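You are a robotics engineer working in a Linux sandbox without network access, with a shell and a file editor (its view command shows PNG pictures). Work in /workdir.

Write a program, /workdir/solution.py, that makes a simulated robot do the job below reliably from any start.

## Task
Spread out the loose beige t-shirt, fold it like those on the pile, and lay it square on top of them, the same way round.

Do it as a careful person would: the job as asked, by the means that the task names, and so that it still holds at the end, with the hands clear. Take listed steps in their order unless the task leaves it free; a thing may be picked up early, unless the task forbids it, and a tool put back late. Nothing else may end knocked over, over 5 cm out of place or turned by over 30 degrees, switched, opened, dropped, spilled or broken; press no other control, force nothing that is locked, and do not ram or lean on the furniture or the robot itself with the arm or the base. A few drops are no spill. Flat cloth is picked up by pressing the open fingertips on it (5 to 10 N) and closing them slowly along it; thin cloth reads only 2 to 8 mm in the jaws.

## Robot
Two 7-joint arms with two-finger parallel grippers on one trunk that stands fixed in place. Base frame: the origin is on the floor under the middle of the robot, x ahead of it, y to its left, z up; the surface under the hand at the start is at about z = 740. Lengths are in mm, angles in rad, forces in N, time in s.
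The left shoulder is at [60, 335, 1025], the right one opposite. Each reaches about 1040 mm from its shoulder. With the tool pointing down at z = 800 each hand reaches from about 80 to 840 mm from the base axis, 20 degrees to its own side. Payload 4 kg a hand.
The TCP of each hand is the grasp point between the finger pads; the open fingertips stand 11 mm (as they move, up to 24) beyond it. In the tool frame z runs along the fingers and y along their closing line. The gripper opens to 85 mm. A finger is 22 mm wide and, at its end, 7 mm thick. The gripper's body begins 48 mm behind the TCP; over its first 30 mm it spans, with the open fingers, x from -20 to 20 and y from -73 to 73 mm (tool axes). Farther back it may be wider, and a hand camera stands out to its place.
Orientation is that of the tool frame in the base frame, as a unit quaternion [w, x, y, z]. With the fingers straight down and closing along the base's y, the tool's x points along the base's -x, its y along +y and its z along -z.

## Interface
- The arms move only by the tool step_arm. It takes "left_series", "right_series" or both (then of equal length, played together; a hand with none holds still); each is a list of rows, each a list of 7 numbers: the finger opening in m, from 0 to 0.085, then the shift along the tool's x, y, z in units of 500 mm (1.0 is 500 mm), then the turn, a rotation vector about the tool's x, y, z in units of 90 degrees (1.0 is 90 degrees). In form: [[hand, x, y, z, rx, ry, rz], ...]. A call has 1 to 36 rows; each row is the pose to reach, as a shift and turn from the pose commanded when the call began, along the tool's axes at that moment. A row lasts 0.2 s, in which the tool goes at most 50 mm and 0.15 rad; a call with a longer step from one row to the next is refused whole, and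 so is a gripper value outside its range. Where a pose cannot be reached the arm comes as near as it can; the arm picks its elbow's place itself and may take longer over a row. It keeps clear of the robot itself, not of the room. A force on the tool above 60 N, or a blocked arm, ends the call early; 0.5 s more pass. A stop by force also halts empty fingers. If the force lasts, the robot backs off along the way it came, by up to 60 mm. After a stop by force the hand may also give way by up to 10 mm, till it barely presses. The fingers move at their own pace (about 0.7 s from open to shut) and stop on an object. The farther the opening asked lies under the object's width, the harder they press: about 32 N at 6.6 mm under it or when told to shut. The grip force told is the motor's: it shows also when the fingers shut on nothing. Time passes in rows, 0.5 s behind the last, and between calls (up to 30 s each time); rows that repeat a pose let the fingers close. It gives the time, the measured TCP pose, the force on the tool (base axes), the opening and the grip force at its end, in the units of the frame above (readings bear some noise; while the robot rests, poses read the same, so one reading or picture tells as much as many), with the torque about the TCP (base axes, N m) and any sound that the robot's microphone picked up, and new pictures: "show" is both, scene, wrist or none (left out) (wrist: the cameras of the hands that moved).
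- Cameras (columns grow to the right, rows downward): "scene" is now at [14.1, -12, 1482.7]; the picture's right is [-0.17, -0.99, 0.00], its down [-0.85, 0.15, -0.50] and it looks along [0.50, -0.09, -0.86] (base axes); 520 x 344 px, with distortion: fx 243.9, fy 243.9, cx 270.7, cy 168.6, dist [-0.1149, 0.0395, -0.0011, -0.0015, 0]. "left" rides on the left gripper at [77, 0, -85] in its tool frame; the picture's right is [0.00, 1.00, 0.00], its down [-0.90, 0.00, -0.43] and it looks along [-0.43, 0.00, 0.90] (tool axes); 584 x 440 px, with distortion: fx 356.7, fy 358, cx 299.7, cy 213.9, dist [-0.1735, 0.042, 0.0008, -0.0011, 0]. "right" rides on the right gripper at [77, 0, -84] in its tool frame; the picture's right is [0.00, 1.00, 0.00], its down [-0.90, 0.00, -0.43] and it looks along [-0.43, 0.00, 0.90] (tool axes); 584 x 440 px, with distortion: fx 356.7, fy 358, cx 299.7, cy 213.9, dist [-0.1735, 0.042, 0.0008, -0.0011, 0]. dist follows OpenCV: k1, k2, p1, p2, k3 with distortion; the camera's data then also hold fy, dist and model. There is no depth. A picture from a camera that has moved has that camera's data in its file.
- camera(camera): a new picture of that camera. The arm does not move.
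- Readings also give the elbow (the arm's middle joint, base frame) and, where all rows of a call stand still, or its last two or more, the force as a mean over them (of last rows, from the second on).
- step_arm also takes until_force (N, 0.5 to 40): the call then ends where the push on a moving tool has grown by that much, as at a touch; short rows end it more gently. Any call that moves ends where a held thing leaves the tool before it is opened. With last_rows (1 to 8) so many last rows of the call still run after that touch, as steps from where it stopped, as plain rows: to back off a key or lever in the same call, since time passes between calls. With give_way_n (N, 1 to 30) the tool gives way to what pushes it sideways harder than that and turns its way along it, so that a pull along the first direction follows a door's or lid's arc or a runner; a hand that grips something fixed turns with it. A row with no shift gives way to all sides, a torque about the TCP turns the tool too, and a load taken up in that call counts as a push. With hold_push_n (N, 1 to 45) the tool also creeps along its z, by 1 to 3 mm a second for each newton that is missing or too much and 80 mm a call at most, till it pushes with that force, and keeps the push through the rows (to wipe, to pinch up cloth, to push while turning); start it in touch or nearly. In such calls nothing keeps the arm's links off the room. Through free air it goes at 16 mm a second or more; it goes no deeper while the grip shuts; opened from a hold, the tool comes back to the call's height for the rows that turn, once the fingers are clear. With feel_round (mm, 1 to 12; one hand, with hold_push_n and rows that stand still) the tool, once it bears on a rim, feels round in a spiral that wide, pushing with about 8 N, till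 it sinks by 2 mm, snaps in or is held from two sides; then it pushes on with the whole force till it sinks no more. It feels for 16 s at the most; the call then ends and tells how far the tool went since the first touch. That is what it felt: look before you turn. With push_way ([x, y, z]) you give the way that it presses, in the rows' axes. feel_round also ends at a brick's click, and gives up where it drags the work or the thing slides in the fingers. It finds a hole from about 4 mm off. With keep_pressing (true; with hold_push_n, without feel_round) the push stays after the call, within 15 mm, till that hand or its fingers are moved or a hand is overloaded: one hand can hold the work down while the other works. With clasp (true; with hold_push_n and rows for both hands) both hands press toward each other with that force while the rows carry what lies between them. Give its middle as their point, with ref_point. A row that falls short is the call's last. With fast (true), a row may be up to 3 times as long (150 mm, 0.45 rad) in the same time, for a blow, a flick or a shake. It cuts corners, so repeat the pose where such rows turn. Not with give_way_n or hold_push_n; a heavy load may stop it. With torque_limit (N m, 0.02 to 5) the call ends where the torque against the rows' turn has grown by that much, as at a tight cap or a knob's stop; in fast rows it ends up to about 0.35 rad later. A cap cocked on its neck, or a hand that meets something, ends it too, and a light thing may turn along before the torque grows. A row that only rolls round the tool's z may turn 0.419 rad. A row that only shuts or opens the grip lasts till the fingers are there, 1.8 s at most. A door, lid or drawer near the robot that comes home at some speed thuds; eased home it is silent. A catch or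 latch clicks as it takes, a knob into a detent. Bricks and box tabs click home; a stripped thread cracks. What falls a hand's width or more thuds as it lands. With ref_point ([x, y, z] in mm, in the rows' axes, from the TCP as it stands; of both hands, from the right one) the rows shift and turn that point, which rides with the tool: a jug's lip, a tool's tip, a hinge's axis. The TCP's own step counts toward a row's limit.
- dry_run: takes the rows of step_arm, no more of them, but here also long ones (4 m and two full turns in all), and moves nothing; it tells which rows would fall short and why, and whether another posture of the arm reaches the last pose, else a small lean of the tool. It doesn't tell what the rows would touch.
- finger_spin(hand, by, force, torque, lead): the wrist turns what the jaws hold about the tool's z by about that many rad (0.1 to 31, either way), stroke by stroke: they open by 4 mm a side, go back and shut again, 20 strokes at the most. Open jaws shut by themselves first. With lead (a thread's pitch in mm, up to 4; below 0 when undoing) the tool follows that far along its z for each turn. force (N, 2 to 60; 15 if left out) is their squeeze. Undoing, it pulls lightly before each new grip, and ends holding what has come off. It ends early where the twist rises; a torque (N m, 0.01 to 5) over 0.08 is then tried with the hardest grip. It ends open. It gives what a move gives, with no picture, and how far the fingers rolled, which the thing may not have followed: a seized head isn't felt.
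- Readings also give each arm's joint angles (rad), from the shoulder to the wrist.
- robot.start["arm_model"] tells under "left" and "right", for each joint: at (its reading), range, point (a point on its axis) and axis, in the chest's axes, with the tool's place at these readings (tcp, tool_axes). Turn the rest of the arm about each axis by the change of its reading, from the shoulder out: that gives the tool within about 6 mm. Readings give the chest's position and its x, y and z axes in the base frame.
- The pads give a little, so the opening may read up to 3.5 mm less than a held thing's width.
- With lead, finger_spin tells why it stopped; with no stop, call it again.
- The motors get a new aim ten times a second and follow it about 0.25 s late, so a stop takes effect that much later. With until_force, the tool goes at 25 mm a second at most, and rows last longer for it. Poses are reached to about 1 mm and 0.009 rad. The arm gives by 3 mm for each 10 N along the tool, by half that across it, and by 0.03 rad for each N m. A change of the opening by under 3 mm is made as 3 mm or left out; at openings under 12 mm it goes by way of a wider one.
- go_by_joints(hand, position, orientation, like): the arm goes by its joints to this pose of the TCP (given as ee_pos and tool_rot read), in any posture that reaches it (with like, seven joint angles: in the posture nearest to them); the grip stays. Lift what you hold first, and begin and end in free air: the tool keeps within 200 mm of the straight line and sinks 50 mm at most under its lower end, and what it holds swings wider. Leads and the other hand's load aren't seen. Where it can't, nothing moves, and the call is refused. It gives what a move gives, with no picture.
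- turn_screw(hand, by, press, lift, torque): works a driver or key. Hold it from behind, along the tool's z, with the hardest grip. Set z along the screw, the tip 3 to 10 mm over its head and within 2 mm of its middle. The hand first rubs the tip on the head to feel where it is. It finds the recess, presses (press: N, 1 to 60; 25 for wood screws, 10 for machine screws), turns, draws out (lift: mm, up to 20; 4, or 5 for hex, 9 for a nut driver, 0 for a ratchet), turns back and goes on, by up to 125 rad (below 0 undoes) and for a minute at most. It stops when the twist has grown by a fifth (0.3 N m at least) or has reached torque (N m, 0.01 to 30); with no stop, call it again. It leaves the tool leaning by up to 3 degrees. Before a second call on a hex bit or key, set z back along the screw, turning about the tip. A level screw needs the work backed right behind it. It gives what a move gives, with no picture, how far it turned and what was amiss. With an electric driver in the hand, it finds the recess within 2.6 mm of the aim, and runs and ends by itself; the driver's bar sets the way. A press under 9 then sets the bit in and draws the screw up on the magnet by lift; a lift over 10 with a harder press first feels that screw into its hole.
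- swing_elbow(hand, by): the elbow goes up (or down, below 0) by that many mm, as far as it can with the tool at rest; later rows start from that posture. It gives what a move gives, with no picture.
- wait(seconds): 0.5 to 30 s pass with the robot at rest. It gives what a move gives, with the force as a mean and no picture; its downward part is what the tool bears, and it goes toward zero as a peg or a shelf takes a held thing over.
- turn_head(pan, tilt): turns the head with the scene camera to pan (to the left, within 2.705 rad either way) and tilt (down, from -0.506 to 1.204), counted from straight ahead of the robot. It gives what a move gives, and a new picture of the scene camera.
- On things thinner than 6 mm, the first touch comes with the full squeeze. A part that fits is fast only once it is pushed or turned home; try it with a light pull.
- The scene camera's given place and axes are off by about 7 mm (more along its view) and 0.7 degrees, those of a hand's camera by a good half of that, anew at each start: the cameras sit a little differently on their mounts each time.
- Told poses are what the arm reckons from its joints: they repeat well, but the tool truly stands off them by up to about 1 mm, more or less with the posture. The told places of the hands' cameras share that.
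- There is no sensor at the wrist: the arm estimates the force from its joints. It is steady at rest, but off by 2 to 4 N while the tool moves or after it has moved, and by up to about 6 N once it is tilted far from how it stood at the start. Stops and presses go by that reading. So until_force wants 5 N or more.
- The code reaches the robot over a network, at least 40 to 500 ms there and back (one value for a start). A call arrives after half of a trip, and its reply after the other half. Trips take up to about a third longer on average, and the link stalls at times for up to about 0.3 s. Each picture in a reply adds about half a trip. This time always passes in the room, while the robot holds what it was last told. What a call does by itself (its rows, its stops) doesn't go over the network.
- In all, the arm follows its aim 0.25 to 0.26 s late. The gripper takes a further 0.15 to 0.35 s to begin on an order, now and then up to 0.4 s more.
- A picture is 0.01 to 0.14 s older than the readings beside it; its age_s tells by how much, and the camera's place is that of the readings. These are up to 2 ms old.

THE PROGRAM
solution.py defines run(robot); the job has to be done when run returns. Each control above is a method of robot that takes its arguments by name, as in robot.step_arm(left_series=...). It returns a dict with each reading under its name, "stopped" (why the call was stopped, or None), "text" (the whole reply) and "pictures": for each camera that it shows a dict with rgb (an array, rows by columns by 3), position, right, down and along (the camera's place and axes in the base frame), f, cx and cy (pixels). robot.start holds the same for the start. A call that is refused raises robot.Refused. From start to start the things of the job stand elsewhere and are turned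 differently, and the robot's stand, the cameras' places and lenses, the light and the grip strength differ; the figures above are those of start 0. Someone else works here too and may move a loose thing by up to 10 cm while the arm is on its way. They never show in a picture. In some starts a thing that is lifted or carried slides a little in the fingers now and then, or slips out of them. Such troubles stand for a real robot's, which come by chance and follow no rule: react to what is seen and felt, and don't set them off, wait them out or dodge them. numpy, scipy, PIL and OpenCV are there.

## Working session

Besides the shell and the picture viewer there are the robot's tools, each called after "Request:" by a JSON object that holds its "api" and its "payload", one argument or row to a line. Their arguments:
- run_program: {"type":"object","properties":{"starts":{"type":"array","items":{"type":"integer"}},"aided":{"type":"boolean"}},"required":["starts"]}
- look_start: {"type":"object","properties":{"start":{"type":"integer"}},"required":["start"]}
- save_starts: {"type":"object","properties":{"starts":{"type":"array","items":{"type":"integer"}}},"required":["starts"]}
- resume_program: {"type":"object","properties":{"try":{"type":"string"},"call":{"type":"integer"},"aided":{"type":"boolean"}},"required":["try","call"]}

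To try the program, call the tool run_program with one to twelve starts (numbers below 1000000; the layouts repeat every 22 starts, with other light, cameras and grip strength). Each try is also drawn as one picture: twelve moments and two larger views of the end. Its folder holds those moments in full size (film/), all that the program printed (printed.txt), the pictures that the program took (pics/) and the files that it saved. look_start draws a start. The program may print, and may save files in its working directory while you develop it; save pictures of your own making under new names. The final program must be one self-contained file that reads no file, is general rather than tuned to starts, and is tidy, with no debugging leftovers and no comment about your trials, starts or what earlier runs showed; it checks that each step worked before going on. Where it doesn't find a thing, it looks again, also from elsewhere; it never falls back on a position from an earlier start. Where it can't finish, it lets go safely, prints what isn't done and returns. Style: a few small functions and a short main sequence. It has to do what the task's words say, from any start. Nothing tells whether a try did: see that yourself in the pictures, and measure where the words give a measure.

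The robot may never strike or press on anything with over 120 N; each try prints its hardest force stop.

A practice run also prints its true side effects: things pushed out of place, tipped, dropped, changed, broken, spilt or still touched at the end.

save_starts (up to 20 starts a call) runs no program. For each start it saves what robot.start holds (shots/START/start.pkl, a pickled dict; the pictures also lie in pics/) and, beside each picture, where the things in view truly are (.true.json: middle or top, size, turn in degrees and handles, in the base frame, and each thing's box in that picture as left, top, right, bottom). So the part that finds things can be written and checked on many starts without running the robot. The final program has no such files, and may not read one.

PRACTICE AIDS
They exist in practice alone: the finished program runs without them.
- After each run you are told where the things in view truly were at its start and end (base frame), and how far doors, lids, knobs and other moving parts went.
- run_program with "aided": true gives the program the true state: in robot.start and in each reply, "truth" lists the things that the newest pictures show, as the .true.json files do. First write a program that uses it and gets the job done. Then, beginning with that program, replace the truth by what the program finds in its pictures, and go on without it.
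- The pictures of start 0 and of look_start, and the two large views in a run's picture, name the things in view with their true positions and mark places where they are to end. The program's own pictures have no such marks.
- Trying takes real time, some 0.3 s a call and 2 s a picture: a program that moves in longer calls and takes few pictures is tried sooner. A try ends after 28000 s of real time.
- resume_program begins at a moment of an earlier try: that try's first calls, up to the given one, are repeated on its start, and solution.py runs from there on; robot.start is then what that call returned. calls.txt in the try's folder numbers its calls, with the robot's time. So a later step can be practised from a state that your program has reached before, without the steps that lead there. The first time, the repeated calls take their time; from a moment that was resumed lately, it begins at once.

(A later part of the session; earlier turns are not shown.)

```bash
cd /workdir && cat p1.py dbg.py
```

```text
"""Spread out the loose t-shirt, fold it like those on the pile and lay it on top of them.

Lengths are in mm and angles in degrees. A shirt's own frame has its origin at the back of the
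neck, x toward the collar and y to the left.
"""
from contextlib import suppress

import cv2
import numpy as np
from scipy import ndimage
from scipy.optimize import least_squares
from scipy.spatial import cKDTree
from scipy.spatial.transform import Rotation

TABLE = 740.0
CLOTH = TABLE + 6                 # height of the outline of a shirt that lies on the table
HANDS = ('left', 'right')
SIDE = {'left': 1, 'right': -1}
AXES = ('right', 'down', 'along')

CELL = 2.0                        # pictures are redrawn from above on this grid
GRID = np.stack(np.meshgrid(np.arange(100, 1050, CELL), np.arange(-900, 700, CELL), indexing='ij'), -1)

PEAK, HEM, HALF_WIDTH = 21, -675, 245
HALF = [(0, 0), (2, 45), (PEAK, 76), (3, 96), (-6, 143), (-32, 205), (-147, 362), (-272, 278),
        (-250, 240), (HEM, HALF_WIDTH)]
PATTERN = np.array(HALF + [(x, -y) for x, y in HALF[:0:-1]], float)

# A crease is (heading of its normal, distance from the neck). What lies beyond a stray crease is
# turned over on top; what lies beyond any other is out of sight.
STRAY = {'hem': (194, 335), 'sleeve': (-70, 172)}
LEFT, RIGHT, WHOLE, HALVED = {'left': (90, 135)}, {'right': (-90, 135)}, {'end': (180, 640)}, {'end': (180, 345)}
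SHAPES = {
    'heaped': STRAY,
    'hem up': {'hem': STRAY['hem']},
    'sleeve in': {'sleeve': STRAY['sleeve'], **WHOLE},
    'flat': WHOLE,
    'left folded': {**LEFT, **WHOLE},
    'right folded': {**RIGHT, **WHOLE},
    'strip': {**LEFT, **RIGHT, **WHOLE},
    'folded': {**LEFT, **RIGHT, **HALVED},
}


class Trouble(Exception):
    """A step did not go as planned."""


def heading(angle):
    return np.array([np.cos(np.radians(angle)), np.sin(np.radians(angle))])


def turn(angle):
    return np.array([heading(angle), heading(angle + 90)]).T


# ---------------------------------------------------------------- pictures

def remounted(picture, error):
    """The picture with its camera shifted and turned, in its own axes, by a mounting error."""
    axes = np.array([picture[k] for k in AXES]).T
    turned = axes @ Rotation.from_rotvec(error[3:]).as_matrix()
    return dict(picture, position=picture['position'] + axes @ error[:3], **dict(zip(AXES, turned.T)))


def rays_to(picture, points, z):
    points = np.concatenate([points, np.full(points.shape[:-1] + (1,), z)], -1)
    return (points - picture['position']) @ np.array([picture[k] for k in AXES]).T


def where_rays_land(picture, rays, z):
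    rays, eye = rays @ np.array([picture[k] for k in AXES]), picture['position']
    return (eye + rays * (z - eye[2]) / rays[:, 2:])[:, :2]


def top_view(picture, z):
    """The plane at height z as seen from above, and which of its cells the camera sees."""
    rays = rays_to(picture, GRID, z)
    x, y = (np.clip(rays[..., i] / np.maximum(rays[..., 2], 1), -2, 2) for i in (0, 1))
    k1, k2, p1, p2, k3 = picture['dist']
    r2 = x * x + y * y
    bend = 1 + r2 * (k1 + r2 * (k2 + r2 * k3))
    u = picture['cx'] + picture['f'] * (x * bend + 2 * p1 * x * y + p2 * (r2 + 2 * x * x))
    v = picture['cy'] + picture['fy'] * (y * bend + 2 * p2 * x * y + p1 * (r2 + 2 * y * y))
    rows, columns = picture['rgb'].shape[:2]
    seen = (r2 < 3) & (u > 2) & (u < columns - 3) & (v > 2) & (v < rows - 3)
    if picture['camera'] in HANDS:
        seen &= y < np.clip(np.abs(x) - 0.08, 0.08, 0.3)          # the shut fingers hide the rest
    u, v = (np.where(seen, w, -9).astype(np.float32) for w in (u, v))
    rgb = cv2.GaussianBlur(picture['rgb'].astype(np.float32), (0, 0), 0.6)
    return cv2.remap(rgb, u, v, cv2.INTER_LINEAR), seen


def cloth_in(rgb, seen):
    """The beige cells, judged against the warmest colour in view."""
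    warmth = rgb[..., 0] - rgb[..., 2]
    if not seen.any() or np.percentile(warmth[seen], 98) < 8:
        return np.zeros_like(seen)
    share = rgb / np.median(rgb[seen & (warmth >= 0.75 * np.percentile(warmth[seen], 98))], 0)
    light = share.mean(-1)
    tint = cv2.GaussianBlur(share[..., 0] - share[..., 2], (0, 0), 1) / np.maximum(light, 0.05)
    return ndimage.binary_fill_holes(ndimage.binary_opening(seen & (light > 0.6) & (tint > -0.11), iterations=2))


def patches_in(cloth):
    """The separate pieces of cloth, largest first."""
    labels, count = ndimage.label(ndimage.binary_opening(cloth, iterations=7))
    cores = [labels == k for k in range(1, count + 1)]
    cores = sorted((c for c in cores if c.sum() * CELL ** 2 > 60 ** 2), key=np.sum, reverse=True)
    return [ndimage.binary_dilation(c, iterations=12, mask=cloth) for c in cores]


def outline_of(patch, seen):
    """Points on the patch's edge, without those where the view cuts it off."""
    contours = cv2.findContours(patch.astype(np.uint8), cv2.RETR_EXTERNAL, cv2.CHAIN_APPROX_NONE)[0]
    columns, rows = np.vstack(contours)[:, 0].T
    return GRID[rows, columns][ndimage.binary_erosion(seen, iterations=3)[rows, columns]]


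def outline_near(picture, place, z):
    rgb, seen = top_view(picture, z)
    close = np.linalg.norm(GRID - place, axis=-1) < 200
    patch = max(patches_in(cloth_in(rgb, seen)), key=lambda p: (p & close).sum(), default=None)
    if patch is None or not (patch & close).any():
        raise Trouble(f"the {picture['camera']} camera shows no cloth where it should")
    return outline_of(patch, seen)


def mounting_errors(scene, hand_pictures, place):
    """The errors of the three cameras that make all their views of one outline agree."""
    names = ('scene',) + HANDS
    spread = np.outer([1, 0.55, 0.55], [3.5, 3.5, 5, 0.007, 0.007, 0.007])
    line = outline_near(scene, place, CLOTH)
    stretches = [line[i] for i in cKDTree(line).query_ball_point(line, 8) if len(i) > 3]
    normals = np.array([np.linalg.eigh(np.cov(s.T))[1][:, 0] for s in stretches])
    views = [(scene, rays_to(scene, np.array([s.mean(0) for s in stretches]), CLOTH))]
    views += [(p, rays_to(p, outline_near(p, place, CLOTH)[::5], CLOTH)) for p in hand_pictures]

    def landed(x):
        errors = dict(zip(names, x.reshape(3, 6) * spread))
        points = [where_rays_land(remounted(p, errors[p['camera']]), rays, CLOTH) for p, rays in views]
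        return points[0], np.vstack(points[1:])

    def disagreement(x, match, weight):
        theirs, ours = landed(x)
        return np.r_[((ours - theirs[match]) * normals[match]).sum(1) * weight, x]

    x = np.zeros(18)
    for slack in (40, 20, 10, 6, 4, 4):
        theirs, ours = landed(x)
        apart, match = cKDTree(theirs).query(ours)
        x = least_squares(disagreement, x, args=(match, 0.25 / np.hypot(1, (apart / slack) ** 2))).x
    return dict(zip(names, x.reshape(3, 6) * spread))


def far_edge_of_table(scene, place):
    """The x of the sharpest change of colour beyond a place on the table."""
    rgb, seen = top_view(scene, TABLE)
    bare = seen & ~ndimage.binary_dilation(cloth_in(rgb, seen), iterations=5)
    bare &= np.abs(GRID[..., 1] - place[1]) < 250
    change = np.linalg.norm(ndimage.gaussian_filter1d(rgb, 2, axis=0, order=1), axis=-1)
    rows = [i for i in range(len(GRID)) if GRID[i, 0, 0] > place[0] and bare[i].sum() > 60]
    return GRID[max(rows, key=lambda i: np.median(change[i, bare[i]])), 0, 0]


def height_of_top(first, second, place):
    """The height at which two views of the cloth around a place show the same markings."""
    around = (np.abs(GRID - place) < [130, 90]).all(-1)

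    def likeness(z):
        (a, seen_a), (b, seen_b) = top_view(first, z), top_view(second, z)
        return np.corrcoef(*(v.mean(-1)[around & seen_a & seen_b] for v in (a, b)))[0, 1]

    rough = max(np.arange(TABLE + 8, TABLE + 130, 12), key=likeness)
    return max(rough + np.arange(-8, 9, 4), key=likeness)


# ---------------------------------------------------------------- the shirt's shape

def mirror(points, crease):
    normal = heading(crease[0])
    return points - 2 * np.multiply.outer(np.dot(points, normal) - crease[1], normal)


def cut(polygon, normal, distance):
    """The part of a polygon that lies short of a line."""
    beyond, kept = polygon @ normal - distance, []
    for i, point in enumerate(polygon):
        if (beyond[i - 1] < 0) != (beyond[i] < 0):
            kept.append(point + (polygon[i - 1] - point) * beyond[i] / (beyond[i] - beyond[i - 1]))
        if beyond[i] < 0:
            kept.append(point)
    return np.array(kept).reshape(-1, 2)


def beyond_polygon(points, polygon):
    """Distance from the polygon's edge, below zero inside it."""
    edges = np.roll(polygon, -1, 0) - polygon
    offsets = points[:, None] - polygon
    along = np.clip((offsets * edges).sum(-1) / ((edges ** 2).sum(-1) + 1e-9), 0, 1)
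    distance = np.linalg.norm(offsets - along[..., None] * edges, axis=-1).min(1)
    straddles = (offsets[..., 1] < 0) != (offsets[..., 1] < edges[:, 1])
    leftward = (edges[:, 0] * offsets[..., 1] - edges[:, 1] * offsets[..., 0]) * edges[:, 1] > 0
    return np.where((straddles & leftward).sum(1) % 2, -distance, distance)


class Shirt:
    """The sewing pattern, creased into one of the shapes and fitted to an outline."""

    def __init__(self, outline, shape):
        self.outline, self.shape = outline, shape
        self.slack = np.array([(4 if name in STRAY else 0.1, 15) for name in SHAPES[shape]])
        guesses = [self.guess(angle) for angle in range(-45, 46, 9)]
        best = min(guesses, key=lambda x: np.abs(self.gaps(x)).mean())
        limit = np.r_[[np.inf] * 3, [3] * self.slack.size]
        best = least_squares(self.cost, best, bounds=(-limit, limit), loss='soft_l1', x_scale='jac', max_nfev=30).x
        self.misfit = np.sqrt(np.mean(self.gaps(best) ** 2))

    def guess(self, angle):
        """Parameters that put the pattern, at this heading, within the outline's bounds."""
        x = np.r_[0, 0, angle, np.zeros(self.slack.size)]
        self.gaps(x)
        seen, model = self.outline @ turn(angle), np.vstack(self.pieces)
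        x[:2] = turn(angle) @ (seen.min(0) + seen.max(0) - model.min(0) - model.max(0)) / 2
        return x

    def gaps(self, x):
        """Take on these parameters; tell how far the outline lies outside the model."""
        self.neck, self.angle = x[:2], x[2]
        changes = x[3:].reshape(-1, 2) * self.slack
        self.creases = {name: crease + change for (name, crease), change in zip(SHAPES[self.shape].items(), changes)}
        self.pieces = [PATTERN]
        for name, (angle, distance) in self.creases.items():
            flaps = [cut(p, -heading(angle), -distance) for p in self.pieces if name in STRAY]
            kept = [cut(p, heading(angle), distance) for p in self.pieces]
            self.pieces = [p for p in kept + [mirror(p, (angle, distance)) for p in flaps] if len(p) > 2]
        points = self.own(self.outline[::4])
        return np.min([np.full(len(points), 999)] + [beyond_polygon(points, p) for p in self.pieces], 0)

    def cost(self, x):
        return np.r_[self.gaps(x) / 5, x[3:]]

    def at(self, x, y):
        return self.neck + turn(self.angle) @ [x, y]

    def own(self, points):
        return (points - self.neck) @ turn(self.angle)

    def turned_over(self, name, x, y):
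        """Where a point of the pattern beyond the named crease has come to lie."""
        return self.at(*mirror(np.array([x, y], float), self.creases[name]))

    def edge(self, point, outward):
        """How far out from a point the outline really runs; zero where none runs near it."""
        out, aside = ((self.outline - point) @ turn(outward)).T
        close = (np.abs(aside) < 15) & (np.abs(out) < 35)
        return np.percentile(out[close], 70) if close.sum() > 4 else 0.0

    def bounds(self):
        """The near, far, right and left end of a shirt with both sides folded, in its own frame."""
        return -self.creases['end'][1], PEAK, -self.creases['right'][1], self.creases['left'][1]

    def size(self):
        near, far, right, left = self.bounds()
        return np.array([far - near, left - right])

    def middle(self):
        near, far, right, left = self.bounds()
        return self.at((near + far) / 2, (right + left) / 2)


# ---- practice logging
import pickle as _pk, time as _tm, sys as _sys, traceback as _tb
_LOG=open('log.txt','w'); _PICS=[]
np.set_printoptions(precision=1,suppress=True,linewidth=200)
def _log(*a): print(*a,file=_LOG,flush=True)
def _who():
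    f=_sys._getframe(2); n=[]
    while f and f.f_code.co_name not in('run','_main'): n.append(f.f_code.co_name); f=f.f_back
    n=[x for x in n if x not in('call','follow','go','<dictcomp>','<genexpr>','<listcomp>','_shirt','fold_and_pile')][::-1]; return '.'.join(n)
class _Robot:
    def __init__(s,r): s._r=r; s.start=r.start; s.Refused=r.Refused; s.n=0
    def __getattr__(s,name):
        def f(**kw):
            t0=_tm.time(); tag=_who()
            try: o=getattr(s._r,name)(**kw)
            except s.Refused as e: _log('REFUSED',tag,e); raise
            s.n+=1
            if 'left_ee_pos' in o:
                keep=[l for l in o['text'].split('\n') if 'reach' in l or 'short' in l or 'slid' in l or 'sound' in l]
                _log(f"[{s.n}] {tag} t={o['t']} real={_tm.time()-t0:.0f}",*[f"{h[0]}:{np.round(o[h+'_ee_pos']).astype(int).tolist()} F{np.round(o[h+'_force']).astype(int).tolist()} g{o[h+'_finger_gap']} J{np.round(o.get(h+'_joint angles',[0]*7),1)[[0,2,4,6]].tolist()}" for h in HANDS],o['stopped'] or '',*keep)
            if o.get('pictures'): _PICS.append({'t':o.get('t'),'pictures':o['pictures'],'truth':o.get('truth'),'tag':tag,'n':s.n})
            return o
        return f
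_oshirt=Bench.shirt
def _shirt(b):
    s=_oshirt(b); _PICS[-1]['tag']=s.shape; _PICS[-1]['errors']=b.errors
    _log('SEE',s.shape,round(s.misfit,1),s.neck,round(s.angle,1),{k:round(float(v[1])) for k,v in s.creases.items()},'far',b.far_edge,'top',b.top,'pile',b.pile.middle(),b.pile.size(),round(b.pile.angle,1))
    for t in _PICS[-1]['truth'] or []:
        if 'own_corners' in t: _log('   truth',np.int_(t['own_corners']).tolist(),t['neck'],t['lies_open'],t['top_z'])
    return s
Bench.shirt=_shirt
_main=run
def run(robot):
    try: _main(_Robot(robot))
    except Exception: _log('CRASH',_tb.format_exc())
    finally: _pk.dump(_PICS,open('log.pkl','wb'))
```

```bash
cd /workdir && cat tg.py && cat st.sh && sh st.sh 027 && ls runs/027_start56 runs/027_start56/film
```

```text
# tg.py RUN tag[:cam[:n]] box res cols [starts] ; box relative to (xe, pile_y+490), or with prefix p relative to the pile's middle
import sys,glob,re
from lib import *
PILES=[[469, -594], [419, -444], [419, -494], [469, -494], [419, -494], [419, -494], [419, -494], [419, -494], [419, -494], [419, -394], [419, -494], [469, -594], [419, -494], [419, -544], [419, -544], [419, -394], [419, -494], [419, -494], [469, -594], [419, -494], [419, -544], [419, -494]]
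runs=sorted(glob.glob(f'runs/{int(sys.argv[1]):03d}_*'),key=lambda s:int(re.findall(r'\d+',s)[-1]))
onp=sys.argv[3][0]=='p'; raw=sys.argv[3]=='raw'
rel=None if raw else [int(v) for v in sys.argv[3].lstrip('p').split(',')]; res=float(sys.argv[4]); cols=int(sys.argv[5]); ims=[]
only=[int(v) for v in sys.argv[6].split(',')] if len(sys.argv)>6 else None
for r in runs:
    k=int(r.split('start')[-1])
    if only and k not in only: continue
    p=PILES[k%22]; c=p if onp else (p[0]-229,p[1]+490)
    L=[l for l in pickle.load(open(r+'/log.pkl','rb')) if l['pictures']]
    for it in sys.argv[2].split(','):
        tag,cam,n=(it.split(':')+['scene','0'][len(it.split(':'))-1:])
        P=[l for l in L if cam in l['pictures'] and l['tag']==tag]
        if len(P)<=max(int(n),0): continue
        pic=P[int(n)]['pictures'][cam]
        if raw: im=cv2.resize(pic['rgb'],None,fx=1/res,fy=1/res,interpolation=cv2.INTER_AREA)
        else:
            box=(c[0]+rel[0],c[0]+rel[1],c[1]+rel[2],c[1]+rel[3]); im=grid(ortho(pic,792 if onp else 745,box,res)[0],box,res)
            if onp: cv2.rectangle(im,(int((rel[3]-143)/res),int((rel[1]-186)/res)),(int((rel[3]+143)/res),int((rel[1]+186)/res)),(0,255,0))
        cv2.putText(im,f"{k} {it}",(45,32),0,.55,(255,0,0),2); ims.append(im)
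H=max(i.shape[0] for i in ims); W=max(i.shape[1] for i in ims); ims=[np.pad(i,((0,H-i.shape[0]),(0,W-i.shape[1]),(0,0))) for i in ims]
while len(ims)%cols: ims.append(np.zeros_like(ims[0]))
save('pics/s.png',np.vstack([np.hstack(ims[i:i+cols]) for i in range(0,len(ims),cols)]))
for r in runs/$1_*; do echo "${r##*start}: $(grep SEE $r/log.txt | awk '{printf "%s ", $2}') | $(cat $r/printed.txt | cut -c1-150 | tr '\n' ';') $(grep CRASH $r/log.txt)"; done
56: heaped heaped hem flat flat left strip folded folded folded  | lay_on_pile: a hand does not hold all layers; looking again;lay_on_pile: a hand does not hold all layers; looking again;Not done: the shirt lies in a shape that I cannot work from; 
58: heaped heaped hem flat flat left strip folded  |  
60: heaped heaped hem flat flat left strip folded  |  
61: heaped heaped hem flat flat left strip folded  |  
63: heaped heaped hem flat flat left strip folded  |  
64: heaped heaped hem flat flat left strip folded  |  
66: heaped heaped hem flat flat left strip folded  |  
69: heaped heaped hem flat flat left strip folded folded folded folded folded folded folded folded heaped  | lay_on_pile: a hand does not hold all layers; looking again;lay_on_pile: a hand does not hold all layers; looking again;lay_on_pile: a hand does not hold all layers; looking again;lay_on_pile: a hand does not hold all layers; looking again;lay_on_pile: a hand does not hold all layers; looking again;lay_on_pile: a hand does not hold all layers; looking again;lay_on_pile: a hand does not hold all layers; looking again;lay_on_pile: a hand does not hold all layers; looking again;slide: stopped in row 9 (left hand): the force on the tool passed its limit at 60 N (the readings are from after the stop); the commanded pose is now ;Not done: the shirt is still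 on the table (heaped); 
79: heaped heaped hem flat flat left strip folded  |  
81: heaped heaped hem flat flat right strip folded  |  
84: heaped heaped hem flat flat left strip folded  |  
87: heaped heaped hem flat flat left strip folded folded  | lay_on_pile: a hand does not hold all layers; looking again; 
runs/027_start56:
calls.txt
film
film.png
log.pkl
log.txt
pics
printed.txt
solution.py

runs/027_start56/film:
00_0s.png
01_22s.png
02_45s.png
03_65s.png
04_90s.png
05_114s.png
06_153s.png
07_193s.png
08_228s.png
09_266s.png
10_332s.png
11_354s.png
```

```bash
cd /workdir && python tg.py 27 "check_pile.from_above:right:0" p-290,260,-240,340 1.7 6
```

```text
(no output)
```

View /workdir/pics/s.png

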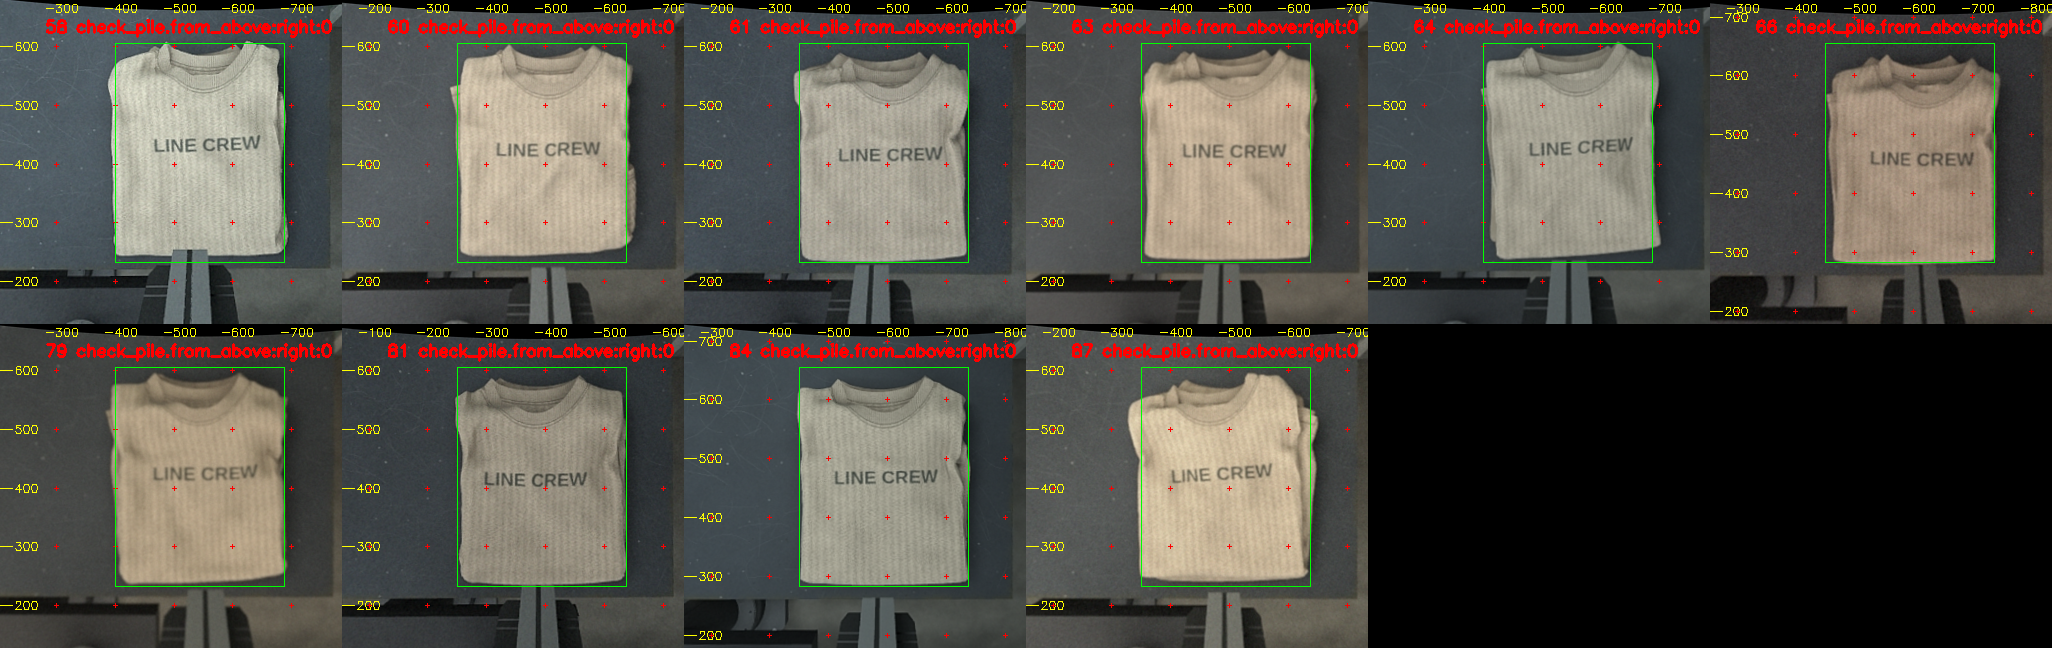

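```bash
cd /workdir && python tg.py 27 "lay_on_pile.from_above:right:1" 60,560,-250,250 1.5 6 && cp pics/s.png pics/s1.png && cat v13.py && python v13.py 27 lay_on_pile.carry 60,344,120,420 1.2 6; grep -A30 "SEE folded" runs/027_start56/log.txt | cut -c1-230 | head -60
```

```text
import sys
from v8 import *
ims=[]
for r in sorted(glob.glob(f'runs/{int(sys.argv[1]):03d}_*')):
    for l in pickle.load(open(r+'/log.pkl','rb')):
        if l['tag'] in sys.argv[2].split(',') and 'scene' in l['pictures']:
            a,b,c,d=[int(v) for v in sys.argv[3].split(',')]; k=float(sys.argv[4])
            im=cv2.resize(l['pictures']['scene']['rgb'][a:b,c:d],None,fx=k,fy=k,interpolation=cv2.INTER_CUBIC); cv2.putText(im,r.split('start')[-1]+f" {l['n']}",(5,20),0,.6,(255,0,0),2); ims.append(im)
sheet(ims,int(sys.argv[5]))
SEE folded 4.6 [643.8  10.3] -0.2 {'left': 129, 'right': 136, 'end': 348} far 900.0 top 768.0 pile [ 422.8 -490.3] [362.  280.8] 1.0
[106] lay_on_pile.from_above t=268.9 real=7 l:[560, 480, 1120] F[0, 1, 0] g29.7 J[-0.3, -0.0, 0.0, 0.3] r:[362, -490, 1268] F[0, 0, -1] g0.0 J[-0.5, 0.1, -0.1, 0.6] 
[107] lay_on_pile.from_above t=272.9 real=5 l:[560, 480, 1120] F[0, 1, -1] g29.7 J[-0.3, -0.0, 0.0, 0.3] r:[418, 6, 1261] F[0, 1, -2] g0.0 J[0.6, -0.7, 0.6, -1.0] 
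[108] lay_on_pile.approach.hover t=276.8 real=4 l:[546, 141, 815] F[1, 0, -2] g60.8 J[-0.1, -0.3, -0.4, 0.2] r:[543, -127, 813] F[0, 0, 0] g60.5 J[-0.3, -0.8, 0.2, -0.4] 
[109] lay_on_pile.pinch.press.hover t=279.4 real=18 l:[544, 139, 782] F[1, 1, -2] g60.8 J[-0.1, -0.3, -0.4, 0.2] r:[544, -133, 781] F[0, 0, 2] g60.5 J[-0.3, -0.7, 0.3, -0.4] 
[110] lay_on_pile.pinch.press.grip t=280.9 real=18 l:[543, 135, 770] F[-2, 3, 5] g61.6 J[-0.0, -0.3, -0.4, 0.2] r:[544, -130, 776] F[1, -1, 2] g60.5 J[-0.3, -0.7, 0.3, -0.4] 
[111] lay_on_pile.pinch.grip t=283.5 real=42 l:[543, 129, 767] F[-2, 0, 8] g3.9 J[-0.0, -0.3, -0.4, 0.2] r:[544, -127, 772] F[0, 0, 7] g7.6 J[-0.3, -0.7, 0.3, -0.4] 
[112] lay_on_pile.carry t=288.3 real=80 l:[373, 130, 1109] F[0, -2, -5] g3.9 J[-2.3, -2.8, -0.0, -0.3] r:[374, -129, 1110] F[0, 1, -1] g7.3 J[-1.9, -2.6, 0.4, -0.8] 
[113] lay_on_pile.carry t=292.9 real=63 l:[538, 127, 784] F[0, -2, -4] g3.9 J[-0.4, -0.9, -0.4, 0.7] r:[538, -129, 786] F[0, 0, 0] g7.3 J[-0.1, -0.5, 0.1, -0.0] 
[114] let_go.shift t=293.7 real=15 l:[538, 128, 785] F[0, -2, -4] g3.9 J[-0.4, -0.9, -0.4, 0.7] r:[538, -130, 785] F[0, 0, 1] g7.3 J[-0.1, -0.5, 0.1, -0.0] 
[115] let_go.release.grip t=295.2 real=21 l:[538, 128, 785] F[0, -1, -5] g40.0 J[-0.4, -0.9, -0.4, 0.7] r:[538, -130, 785] F[1, 0, 0] g40.0 J[-0.1, -0.5, 0.1, -0.0] 
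[116] let_go.release.shift t=296.4 real=12 l:[538, 128, 845] F[0, -2, -4] g40.0 J[-0.4, -1.0, -0.5, 0.7] r:[538, -129, 845] F[0, 0, -1] g40.0 J[-0.2, -0.5, 0.1, -0.1] 
[117] let_go.park t=299.8 real=7 l:[559, 480, 1121] F[0, 0, -1] g40.0 J[-0.3, 0.0, -0.0, 0.3] r:[538, -130, 845] F[0, -1, 0] g40.0 J[-0.2, -0.5, 0.1, -0.1] 
[118] let_go.park.unfurl t=300.7 real=1 l:[560, 480, 1119] F[-1, -1, -1] g40.0 J[-0.3, 0.0, -0.0, 0.3] r:[538, -129, 845] F[0, 0, -1] g40.0 J[-0.2, -0.5, 0.1, -0.1] 
[119] let_go.park t=303.9 real=2 l:[560, 480, 1120] F[0, 0, -2] g40.0 J[-0.3, 0.0, -0.0, 0.3] r:[558, -480, 1121] F[-1, 1, 1] g40.0 J[-0.6, -0.6, 0.3, 0.1] 
[120] let_go.park.unfurl t=306.5 real=3 l:[560, 480, 1120] F[1, 1, -2] g40.0 J[-0.3, 0.0, -0.0, 0.3] r:[560, -480, 1120] F[0, 1, -1] g40.0 J[-0.3, -0.0, 0.0, 0.3] 
[121] shirt.cloth_patches t=307.6 real=4 l:[560, 480, 1120] F[1, 1, -2] g40.0 J[-0.3, 0.0, -0.0, 0.3] r:[560, -480, 1120] F[1, 1, 1] g40.0 J[-0.3, -0.0, 0.0, 0.3] 
SEE folded 13.8 [632.7   7.7] 1.8 {'left': 145, 'right': 160, 'end': 306} far 900.0 top 768.0 pile [ 423.1 -490.3] [361.  281.3] 0.9
[122] lay_on_pile.from_above t=310.2 real=3 l:[560, 480, 1120] F[1, 0, -3] g40.0 J[-0.3, 0.0, -0.0, 0.3] r:[361, -490, 1269] F[1, 1, -1] g0.0 J[-0.6, 0.1, -0.2, 0.6] 
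[123] lay_on_pile.from_above t=314.0 real=5 l:[560, 480, 1120] F[1, 0, -2] g40.0 J[-0.3, 0.0, -0.0, 0.3] r:[431, -7, 1263] F[0, 1, 0] g0.0 J[0.6, -0.6, 0.5, -0.9] 
[124] lay_on_pile.approach.hover t=317.9 real=4 l:[548, 150, 815] F[0, -1, -3] g59.9 J[-0.1, -0.2, -0.4, 0.2] r:[566, -135, 815] F[0, 0, 1] g60.5 J[-0.3, -0.8, 0.2, -0.3] 
[125] lay_on_pile.pinch.press.hover t=320.6 real=22 l:[550, 150, 781] F[-1, 1, -4] g59.9 J[-0.1, -0.3, -0.4, 0.2] r:[567, -137, 781] F[2, 0, 2] g60.5 J[-0.3, -0.7, 0.3, -0.3] 
[126] lay_on_pile.pinch.press.grip t=322.0 real=14 l:[550, 145, 770] F[-2, 4, 5] g61.3 J[-0.0, -0.3, -0.4, 0.2] r:[566, -135, 776] F[2, 0, 3] g60.5 J[-0.3, -0.7, 0.3, -0.3] 
[127] lay_on_pile.pinch.grip t=327.7 real=96 l:[550, 139, 767] F[-1, 0, 7] g8.4 J[-0.1, -0.3, -0.4, 0.2] r:[567, -131, 772] F[0, 1, 6] g8.7 J[-0.3, -0.7, 0.3, -0.3] 
[128] lay_on_pile.carry t=332.4 real=66 l:[390, 130, 1094] F[0, -3, -6] g6.7 J[-2.3, -2.8, 0.1, -0.4] r:[406, -140, 1095] F[0, 0, -1] g8.4 J[-1.8, -2.3, 0.2, -0.4] 
[129] lay_on_pile.carry t=337.1 real=68 l:[545, 139, 785] F[0, -3, -4] g6.7 J[-0.4, -0.8, -0.3, 0.5] r:[562, -132, 785] F[0, 1, 2] g8.7 J[-0.2, -0.5, 0.2, -0.0] 
[130] let_go.shift t=338.0 real=14 l:[545, 139, 785] F[0, -4, -4] g6.7 J[-0.4, -0.8, -0.3, 0.5] r:[562, -132, 786] F[0, 1, 2] g8.7 J[-0.2, -0.5, 0.2, -0.0] 
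[131] let_go.release.grip t=339.4 real=16 l:[545, 140, 785] F[0, -2, -4] g40.0 J[-0.4, -0.8, -0.3, 0.5] r:[562, -133, 785] F[0, 0, 0] g40.9 J[-0.2, -0.5, 0.2, -0.0] 
[132] let_go.release.shift t=340.6 real=10 l:[545, 139, 846] F[0, -2, -6] g40.0 J[-0.4, -0.9, -0.4, 0.5] r:[562, -133, 845] F[0, 0, -1] g40.9 J[-0.2, -0.6, 0.2, -0.1] 
[133] let_go.park t=344.6 real=7 l:[559, 480, 1119] F[0, -1, -2] g40.0 J[-0.3, -0.0, 0.0, 0.3] r:[562, -133, 845] F[0, 0, 0] g40.9 J[-0.2, -0.6, 0.2, -0.1] 
[134] let_go.park.unfurl t=346.3 real=2 l:[560, 480, 1120] F[-1, -1, -2] g40.0 J[-0.3, -0.0, 0.0, 0.3] r:[562, -133, 845] F[0, 0, 0] g40.9 J[-0.2, -0.6, 0.2, -0.1] 
[135] let_go.park t=350.0 real=3 l:[560, 480, 1120] F[0, 0, -3] g40.0 J[-0.3, -0.0, 0.0, 0.3] r:[561, -480, 1119] F[0, 1, 0] g40.9 J[-0.6, -0.7, 0.4, 0.1] 
[136] let_go.park.unfurl t=352.7 real=3 l:[560, 480, 1120] F[0, 0, -2] g40.0 J[-0.3, -0.0, 0.0, 0.3] r:[561, -480, 1120] F[0, 1, -1] g40.9 J[-0.3, -0.0, 0.0, 0.3] 
[137] shirt.cloth_patches t=353.8 real=1 l:[560, 480, 1120] F[0, 0, -3] g40.0 J[-0.3, -0.0, 0.0, 0.3] r:[561, -480, 1120] F[0, 1, 0] g40.9 J[-0.3, -0.0, 0.0, 0.3] 
SEE folded 25.3 [630.9  96.2] 46.7 {'left': 180, 'right': 135, 'end': 360} far 900.0 top 768.0 pile [ 423.1 -489.5] [360.9 281.2] 0.8
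```

View /workdir/pics/s1.png

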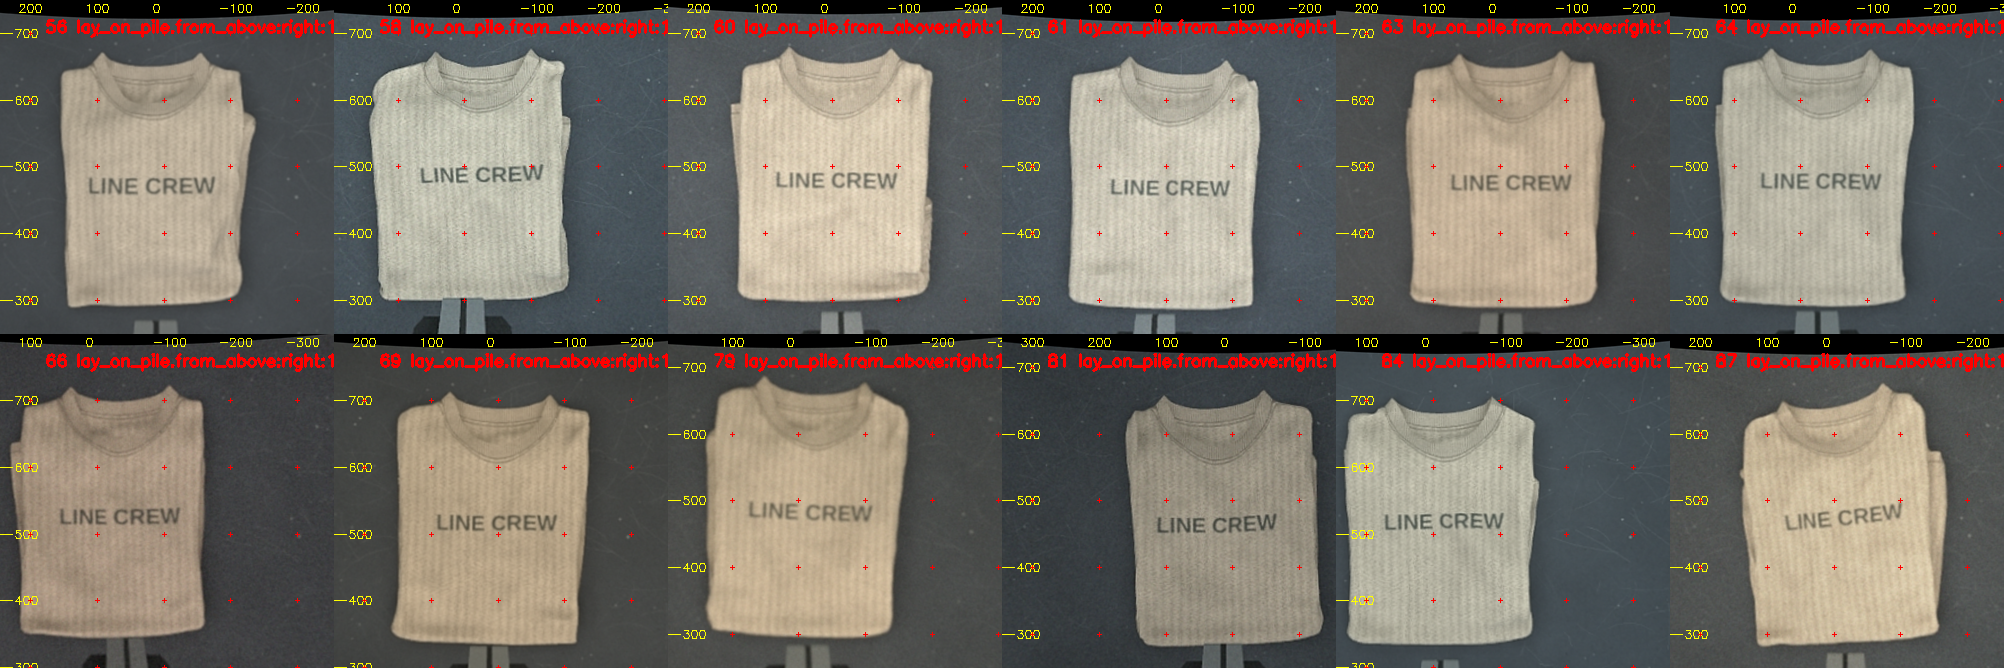

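View /workdir/pics/s.png

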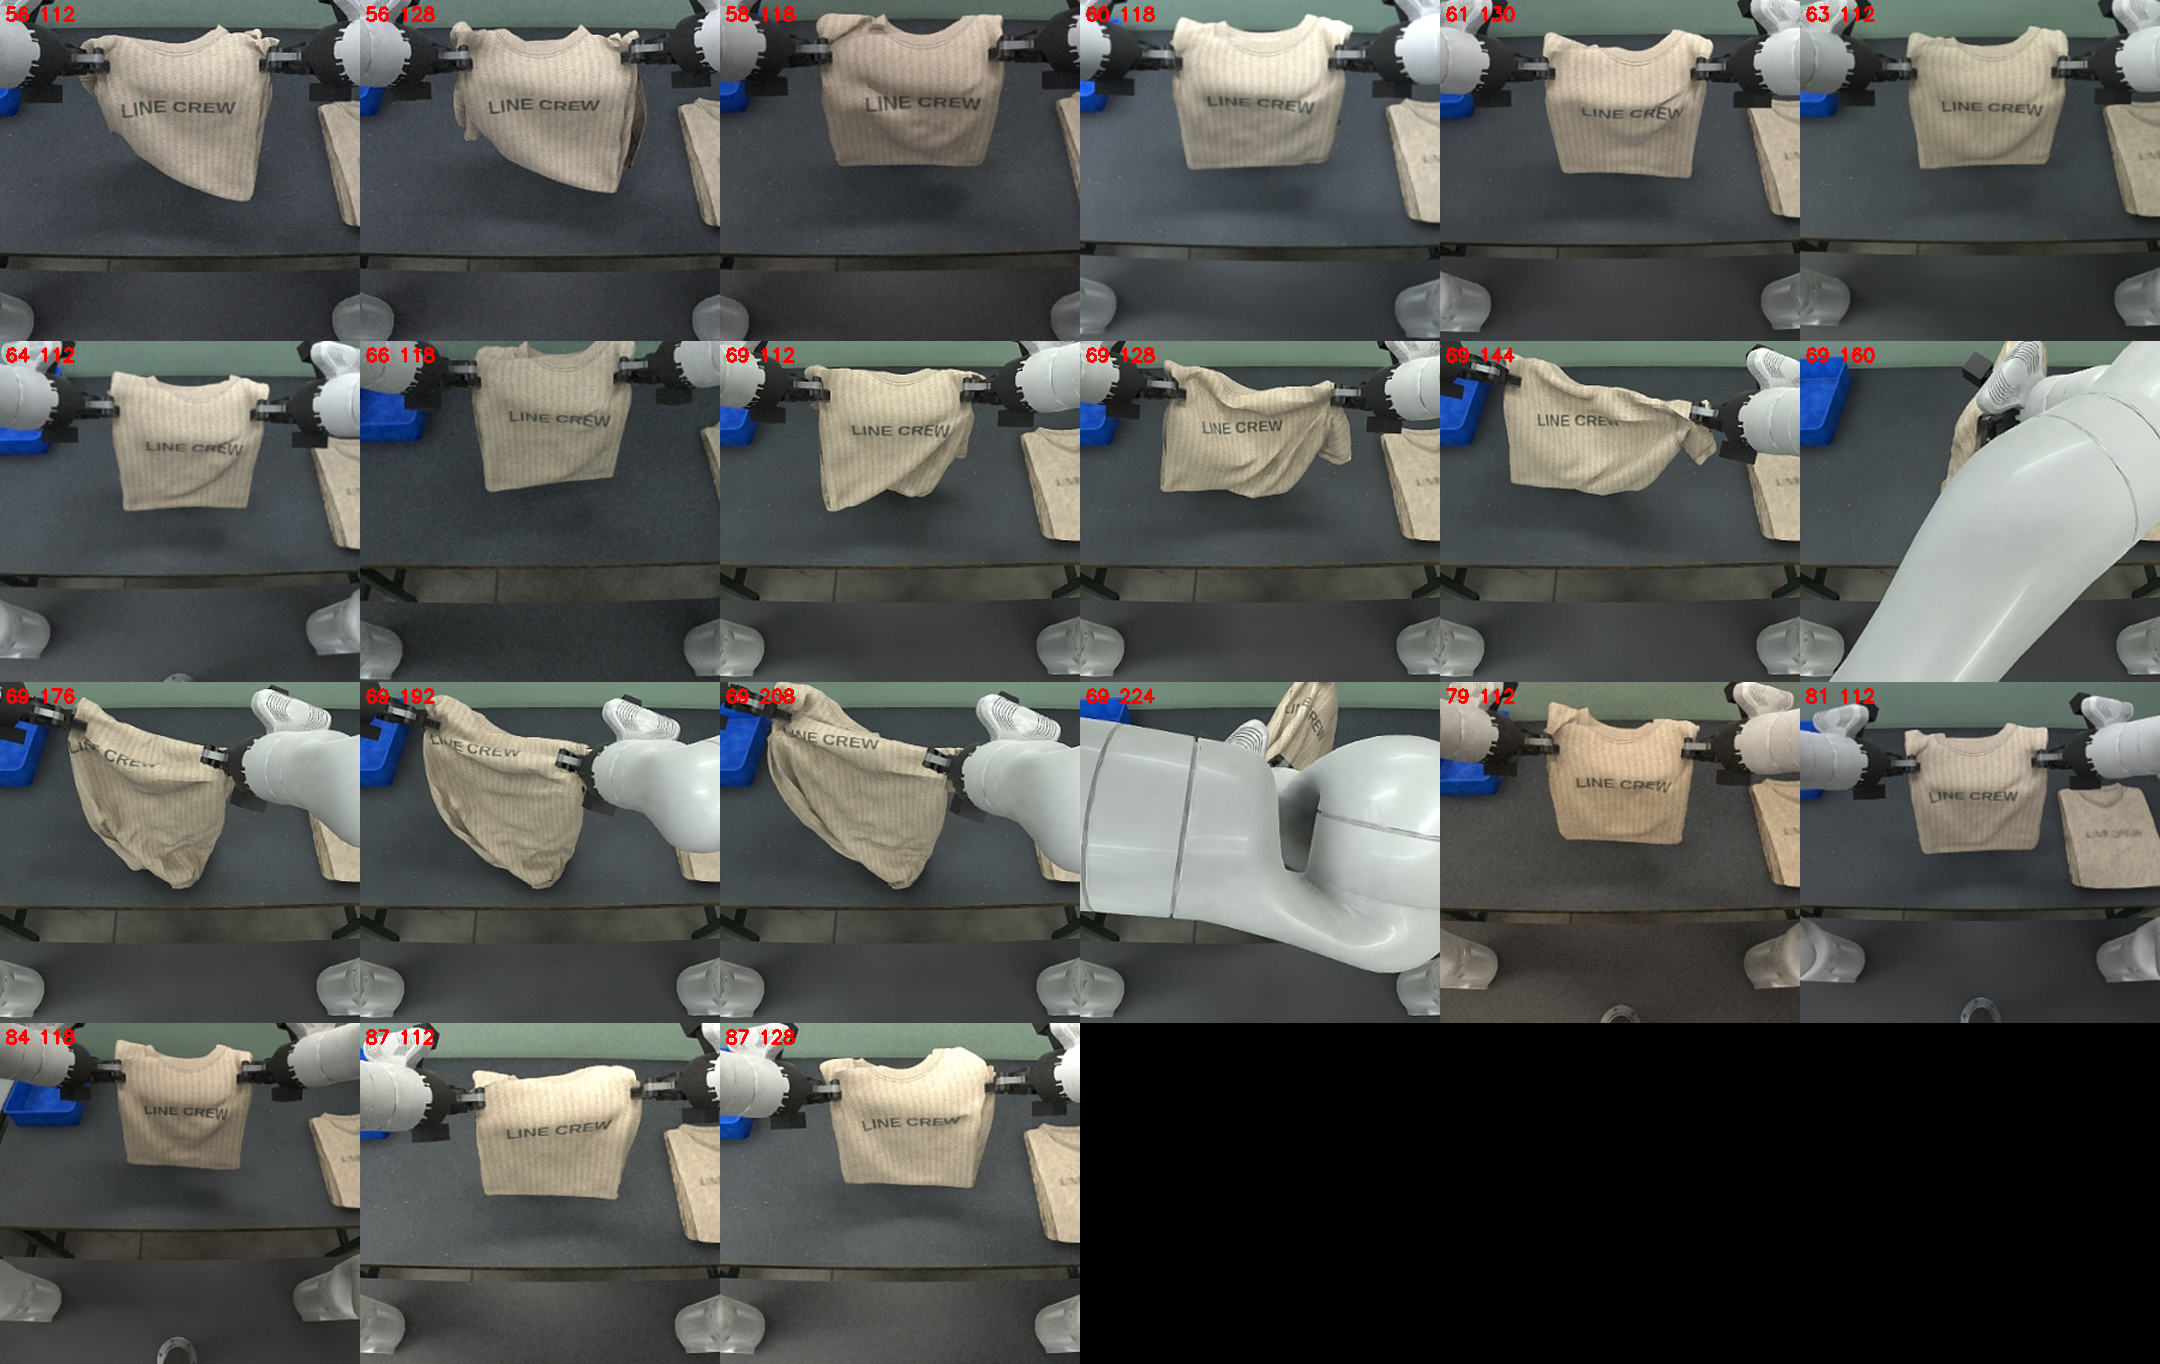

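```bash
cd /workdir && python tg.py 27 "strip" -30,740,-230,230 1.5 6; for r in runs/027_*; do echo "$r $(grep 'SEE strip' $r/log.txt | cut -c1-90) $(grep 'fold_in_half.pinch.grip' $r/log.txt | sed 's/J\[[^]]*\]//g; s/F\[[^]]*\]//g' | cut -d' ' -f5-) || $(grep 'lay_on_pile.pinch.grip' $r/log.txt | head -1 | grep -o ' g[0-9.]*' | tr '\n' ' ')"; done; cat v16.py v8.py
```

```text
runs/027_start56 SEE strip 5.1 [863.    6.9] 0.4 {'left': 124, 'right': 120, 'end': 658} far 900.0 top 768. l:[506, 100, 766]  g3.6  r:[506, -80, 766]  g4.8   ||  g3.9  g7.6 
runs/027_start58 SEE strip 4.5 [861.3 -31. ] 0.4 {'left': 146, 'right': 113, 'end': 671} far 902.0 top 768. l:[505, 82, 768]  g5.3  r:[505, -118, 768]  g4.6   ||  g4.9  g7.2 
runs/027_start60 SEE strip 3.3 [867.2  -0.3] 0.0 {'left': 134, 'right': 130, 'end': 675} far 902.0 top 768. l:[512, 103, 769]  g4.4  r:[513, -99, 769]  g3.2   ||  g6.8  g4.8 
runs/027_start61 SEE strip 2.8 [855.6 -18.1] -0.9 {'left': 142, 'right': 119, 'end': 672} far 900.0 top 768 l:[501, 100, 768]  g5.9  r:[498, -101, 768]  g3.3   ||  g3.5  g7.3 
runs/027_start63 SEE strip 3.6 [862.7 -15.9] -0.4 {'left': 137, 'right': 125, 'end': 669} far 898.0 top 768 l:[507, 98, 768]  g5.2  r:[506, -108, 768]  g3.6   ||  g6.5  g7.9 
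runs/027_start64 SEE strip 3.3 [860.3 -23.2] -0.4 {'left': 132, 'right': 130, 'end': 669} far 898.0 top 768 l:[506, 84, 769]  g5.9  r:[504, -121, 769]  g3.6   ||  g6.8  g6.8 
runs/027_start66 SEE strip 2.6 [918.  -22.7] 0.5 {'left': 137, 'right': 121, 'end': 673} far 950.0 top 768. l:[562, 84, 769]  g5.6  r:[564, -118, 769]  g4.5   ||  g2.8  g6.7 
runs/027_start69 SEE strip 5.0 [906.5 -18.9] -1.9 {'left': 141, 'right': 121, 'end': 672} far 946.0 top 764 l:[553, 104, 768]  g3.5  r:[548, -96, 768]  g6.1   ||  g4.8  g3.5 
runs/027_start79 SEE strip 3.9 [866.9 -18.4] -1.8 {'left': 132, 'right': 128, 'end': 673} far 898.0 top 768 l:[514, 98, 768]  g3.8  r:[509, -107, 768]  g4.5   ||  g7.0  g5.1 
runs/027_start81 SEE strip 3.4 [856.8  38.1] 2.0 {'left': 117, 'right': 143, 'end': 669} far 896.0 top 764. l:[496, 109, 769]  g4.3  r:[504, -87, 768]  g4.3   ||  g4.9  g6.7 
runs/027_start84 SEE strip 4.6 [907.7 -16.4] -0.1 {'left': 133, 'right': 132, 'end': 675} far 946.0 top 768 l:[552, 89, 768]  g6.5  r:[550, -116, 768]  g3.5   ||  g4.5  g7.2 
runs/027_start87 SEE strip 4.7 [858.4   7.9] 3.3 {'left': 133, 'right': 126, 'end': 660} far 898.0 top 768. l:[497, 94, 766]  g3.9  r:[508, -109, 768]  g6.5   ||  g3.9  g5.7 
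import sys,re
from v8 import *
for r in sorted(sum([glob.glob(f'runs/{int(a):03d}_*') for a in sys.argv[1:]],[])):
    L=pickle.load(open(r+'/log.pkl','rb')); E=[l for l in L if 'errors' in l][0]['errors']
    for l in [l for l in L if l['tag'].startswith('lay_on_pile') and 'scene' in l['pictures'] and 'left' in l['pictures']][:1]:
        line=[x for x in open(r+'/log.txt') if x.startswith(f"[{l['n']}]")][0]; H=np.array([eval(x) for x in re.findall(r'[lr]:(\[[^]]*\])',line)],float)
        p=remounted(pic(l,'scene'),E['scene']); cloth=cloth_in(*top_view(p,H[0,2]-250)); o=[]
        for inset in (25,45):
            e=[]
            for (x,y,z),s in zip(H,(1,-1)):
                c=cloth&(np.abs(GRID-[x,y-s*inset])<[200,4]).all(-1); e.append(GRID[c][:,0].min()-x if c.any() else 999)
            o+=e
        print(r[-12:],o)
import pickle,glob,time
from p1 import *
import lib,v6
np.set_printoptions(precision=1,suppress=True,linewidth=160)
def pic(l,c): return dict({k:(np.array(v) if k in AXES+('position',) else v) for k,v in l['pictures'][c].items()},camera=c)
def draw(p,s,z=CLOTH,box=(150,950,-500,550),res=2.,marks=()):
    im=np.ascontiguousarray(lib.ortho(p,z,box,res)[0]); px=lambda P:np.int32(np.c_[(box[3]-P[:,1])/res,(box[1]-P[:,0])/res]*8)
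    for q in px(s.outline[::3])//8: cv2.circle(im,tuple(map(int,q)),0,(0,255,0))
    cv2.polylines(im,[px(q@turn(s.angle).T+s.neck) for q in s.pieces],True,(255,0,0),1,cv2.LINE_AA,3)
    for m in marks: cv2.drawMarker(im,tuple(map(int,px(np.array([m]))[0]//8)),(0,0,255),cv2.MARKER_CROSS,9)
    return im
def sheet(ims,cols):
    H=max(i.shape[0] for i in ims); W=max(i.shape[1] for i in ims); ims=[np.pad(i,((0,H-i.shape[0]),(0,W-i.shape[1]),(0,0))) for i in ims]
    while len(ims)%cols: ims.append(np.zeros_like(ims[0]))
    lib.save('pics/s.png',np.vstack([np.hstack(ims[i:i+cols]) for i in range(0,len(ims),cols)]))
if __name__=='__main__':
  ims=[]
  for r in sorted(glob.glob('runs/019_*')):
    L={l['tag']:l for l in pickle.load(open(r+'/log.pkl','rb')) if l['pictures']}
    t=[t for t in L['head']['truth'] if t['name']=='beige t-shirt'][0]; o,th=v6.frame(t)
    pt=[t for t in L['pile']['truth'] if t['name']=='folded beige t-shirt']; pc=max(pt,key=lambda t:t['centre'][2])['centre']
    t0=time.time(); sc=pic(L['head'],'scene'); P=patches_in(cloth_in(*top_view(sc,CLOTH))); c=GRID[P[0]].mean(0); pp=GRID[P[1]].mean(0)
    E=mounting_errors(sc,[pic(L[t],h) for t in 'ACB' for h in HANDS],c); t1=time.time()
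    sc=remounted(sc,E['scene']); far=far_edge_of_table(sc,c)
    s=Shirt(outline_near(sc,c,CLOTH),{**HEM_UP,**SLEEVE_IN}); t2=time.time()
    pw=remounted(pic(L['pile'],'right'),E['right']); z=height_of_top(sc,pw,pp); t3=time.time()
    p=Shirt(outline_near(pw,pp,z-6),FOLDED); k=p.creases; mid=p.at((PEAK-k['fold'][1])/2,(k['left'][1]-k['right'][1])/2)
    print(r[-2:],len(P),'far',far-pc[0]+229,'neck',(s.neck-o)@turn(th),round(s.angle-th,1),*s.creases.values(),round(s.misfit,1),'| pile rough',pp-pc[:2],z,mid-pc[:2],round(p.angle,1),np.array([PEAK+k['fold'][1],k['left'][1]+k['right'][1],p.misfit]),np.diff([t0,t1,t2,t3]))
    if len(ims)<4: ims+=[draw(sc,s,box=(int(c[0]-300),int(c[0]+320),int(c[1]-350),int(c[1]+400)),res=1.3,marks=[c[:2] for c in t['own_corners']]),draw(pw,p,z-6,(pc[0]-220,pc[0]+220,pc[1]-200,pc[1]+200),.95)]
  sheet(ims,4)
```

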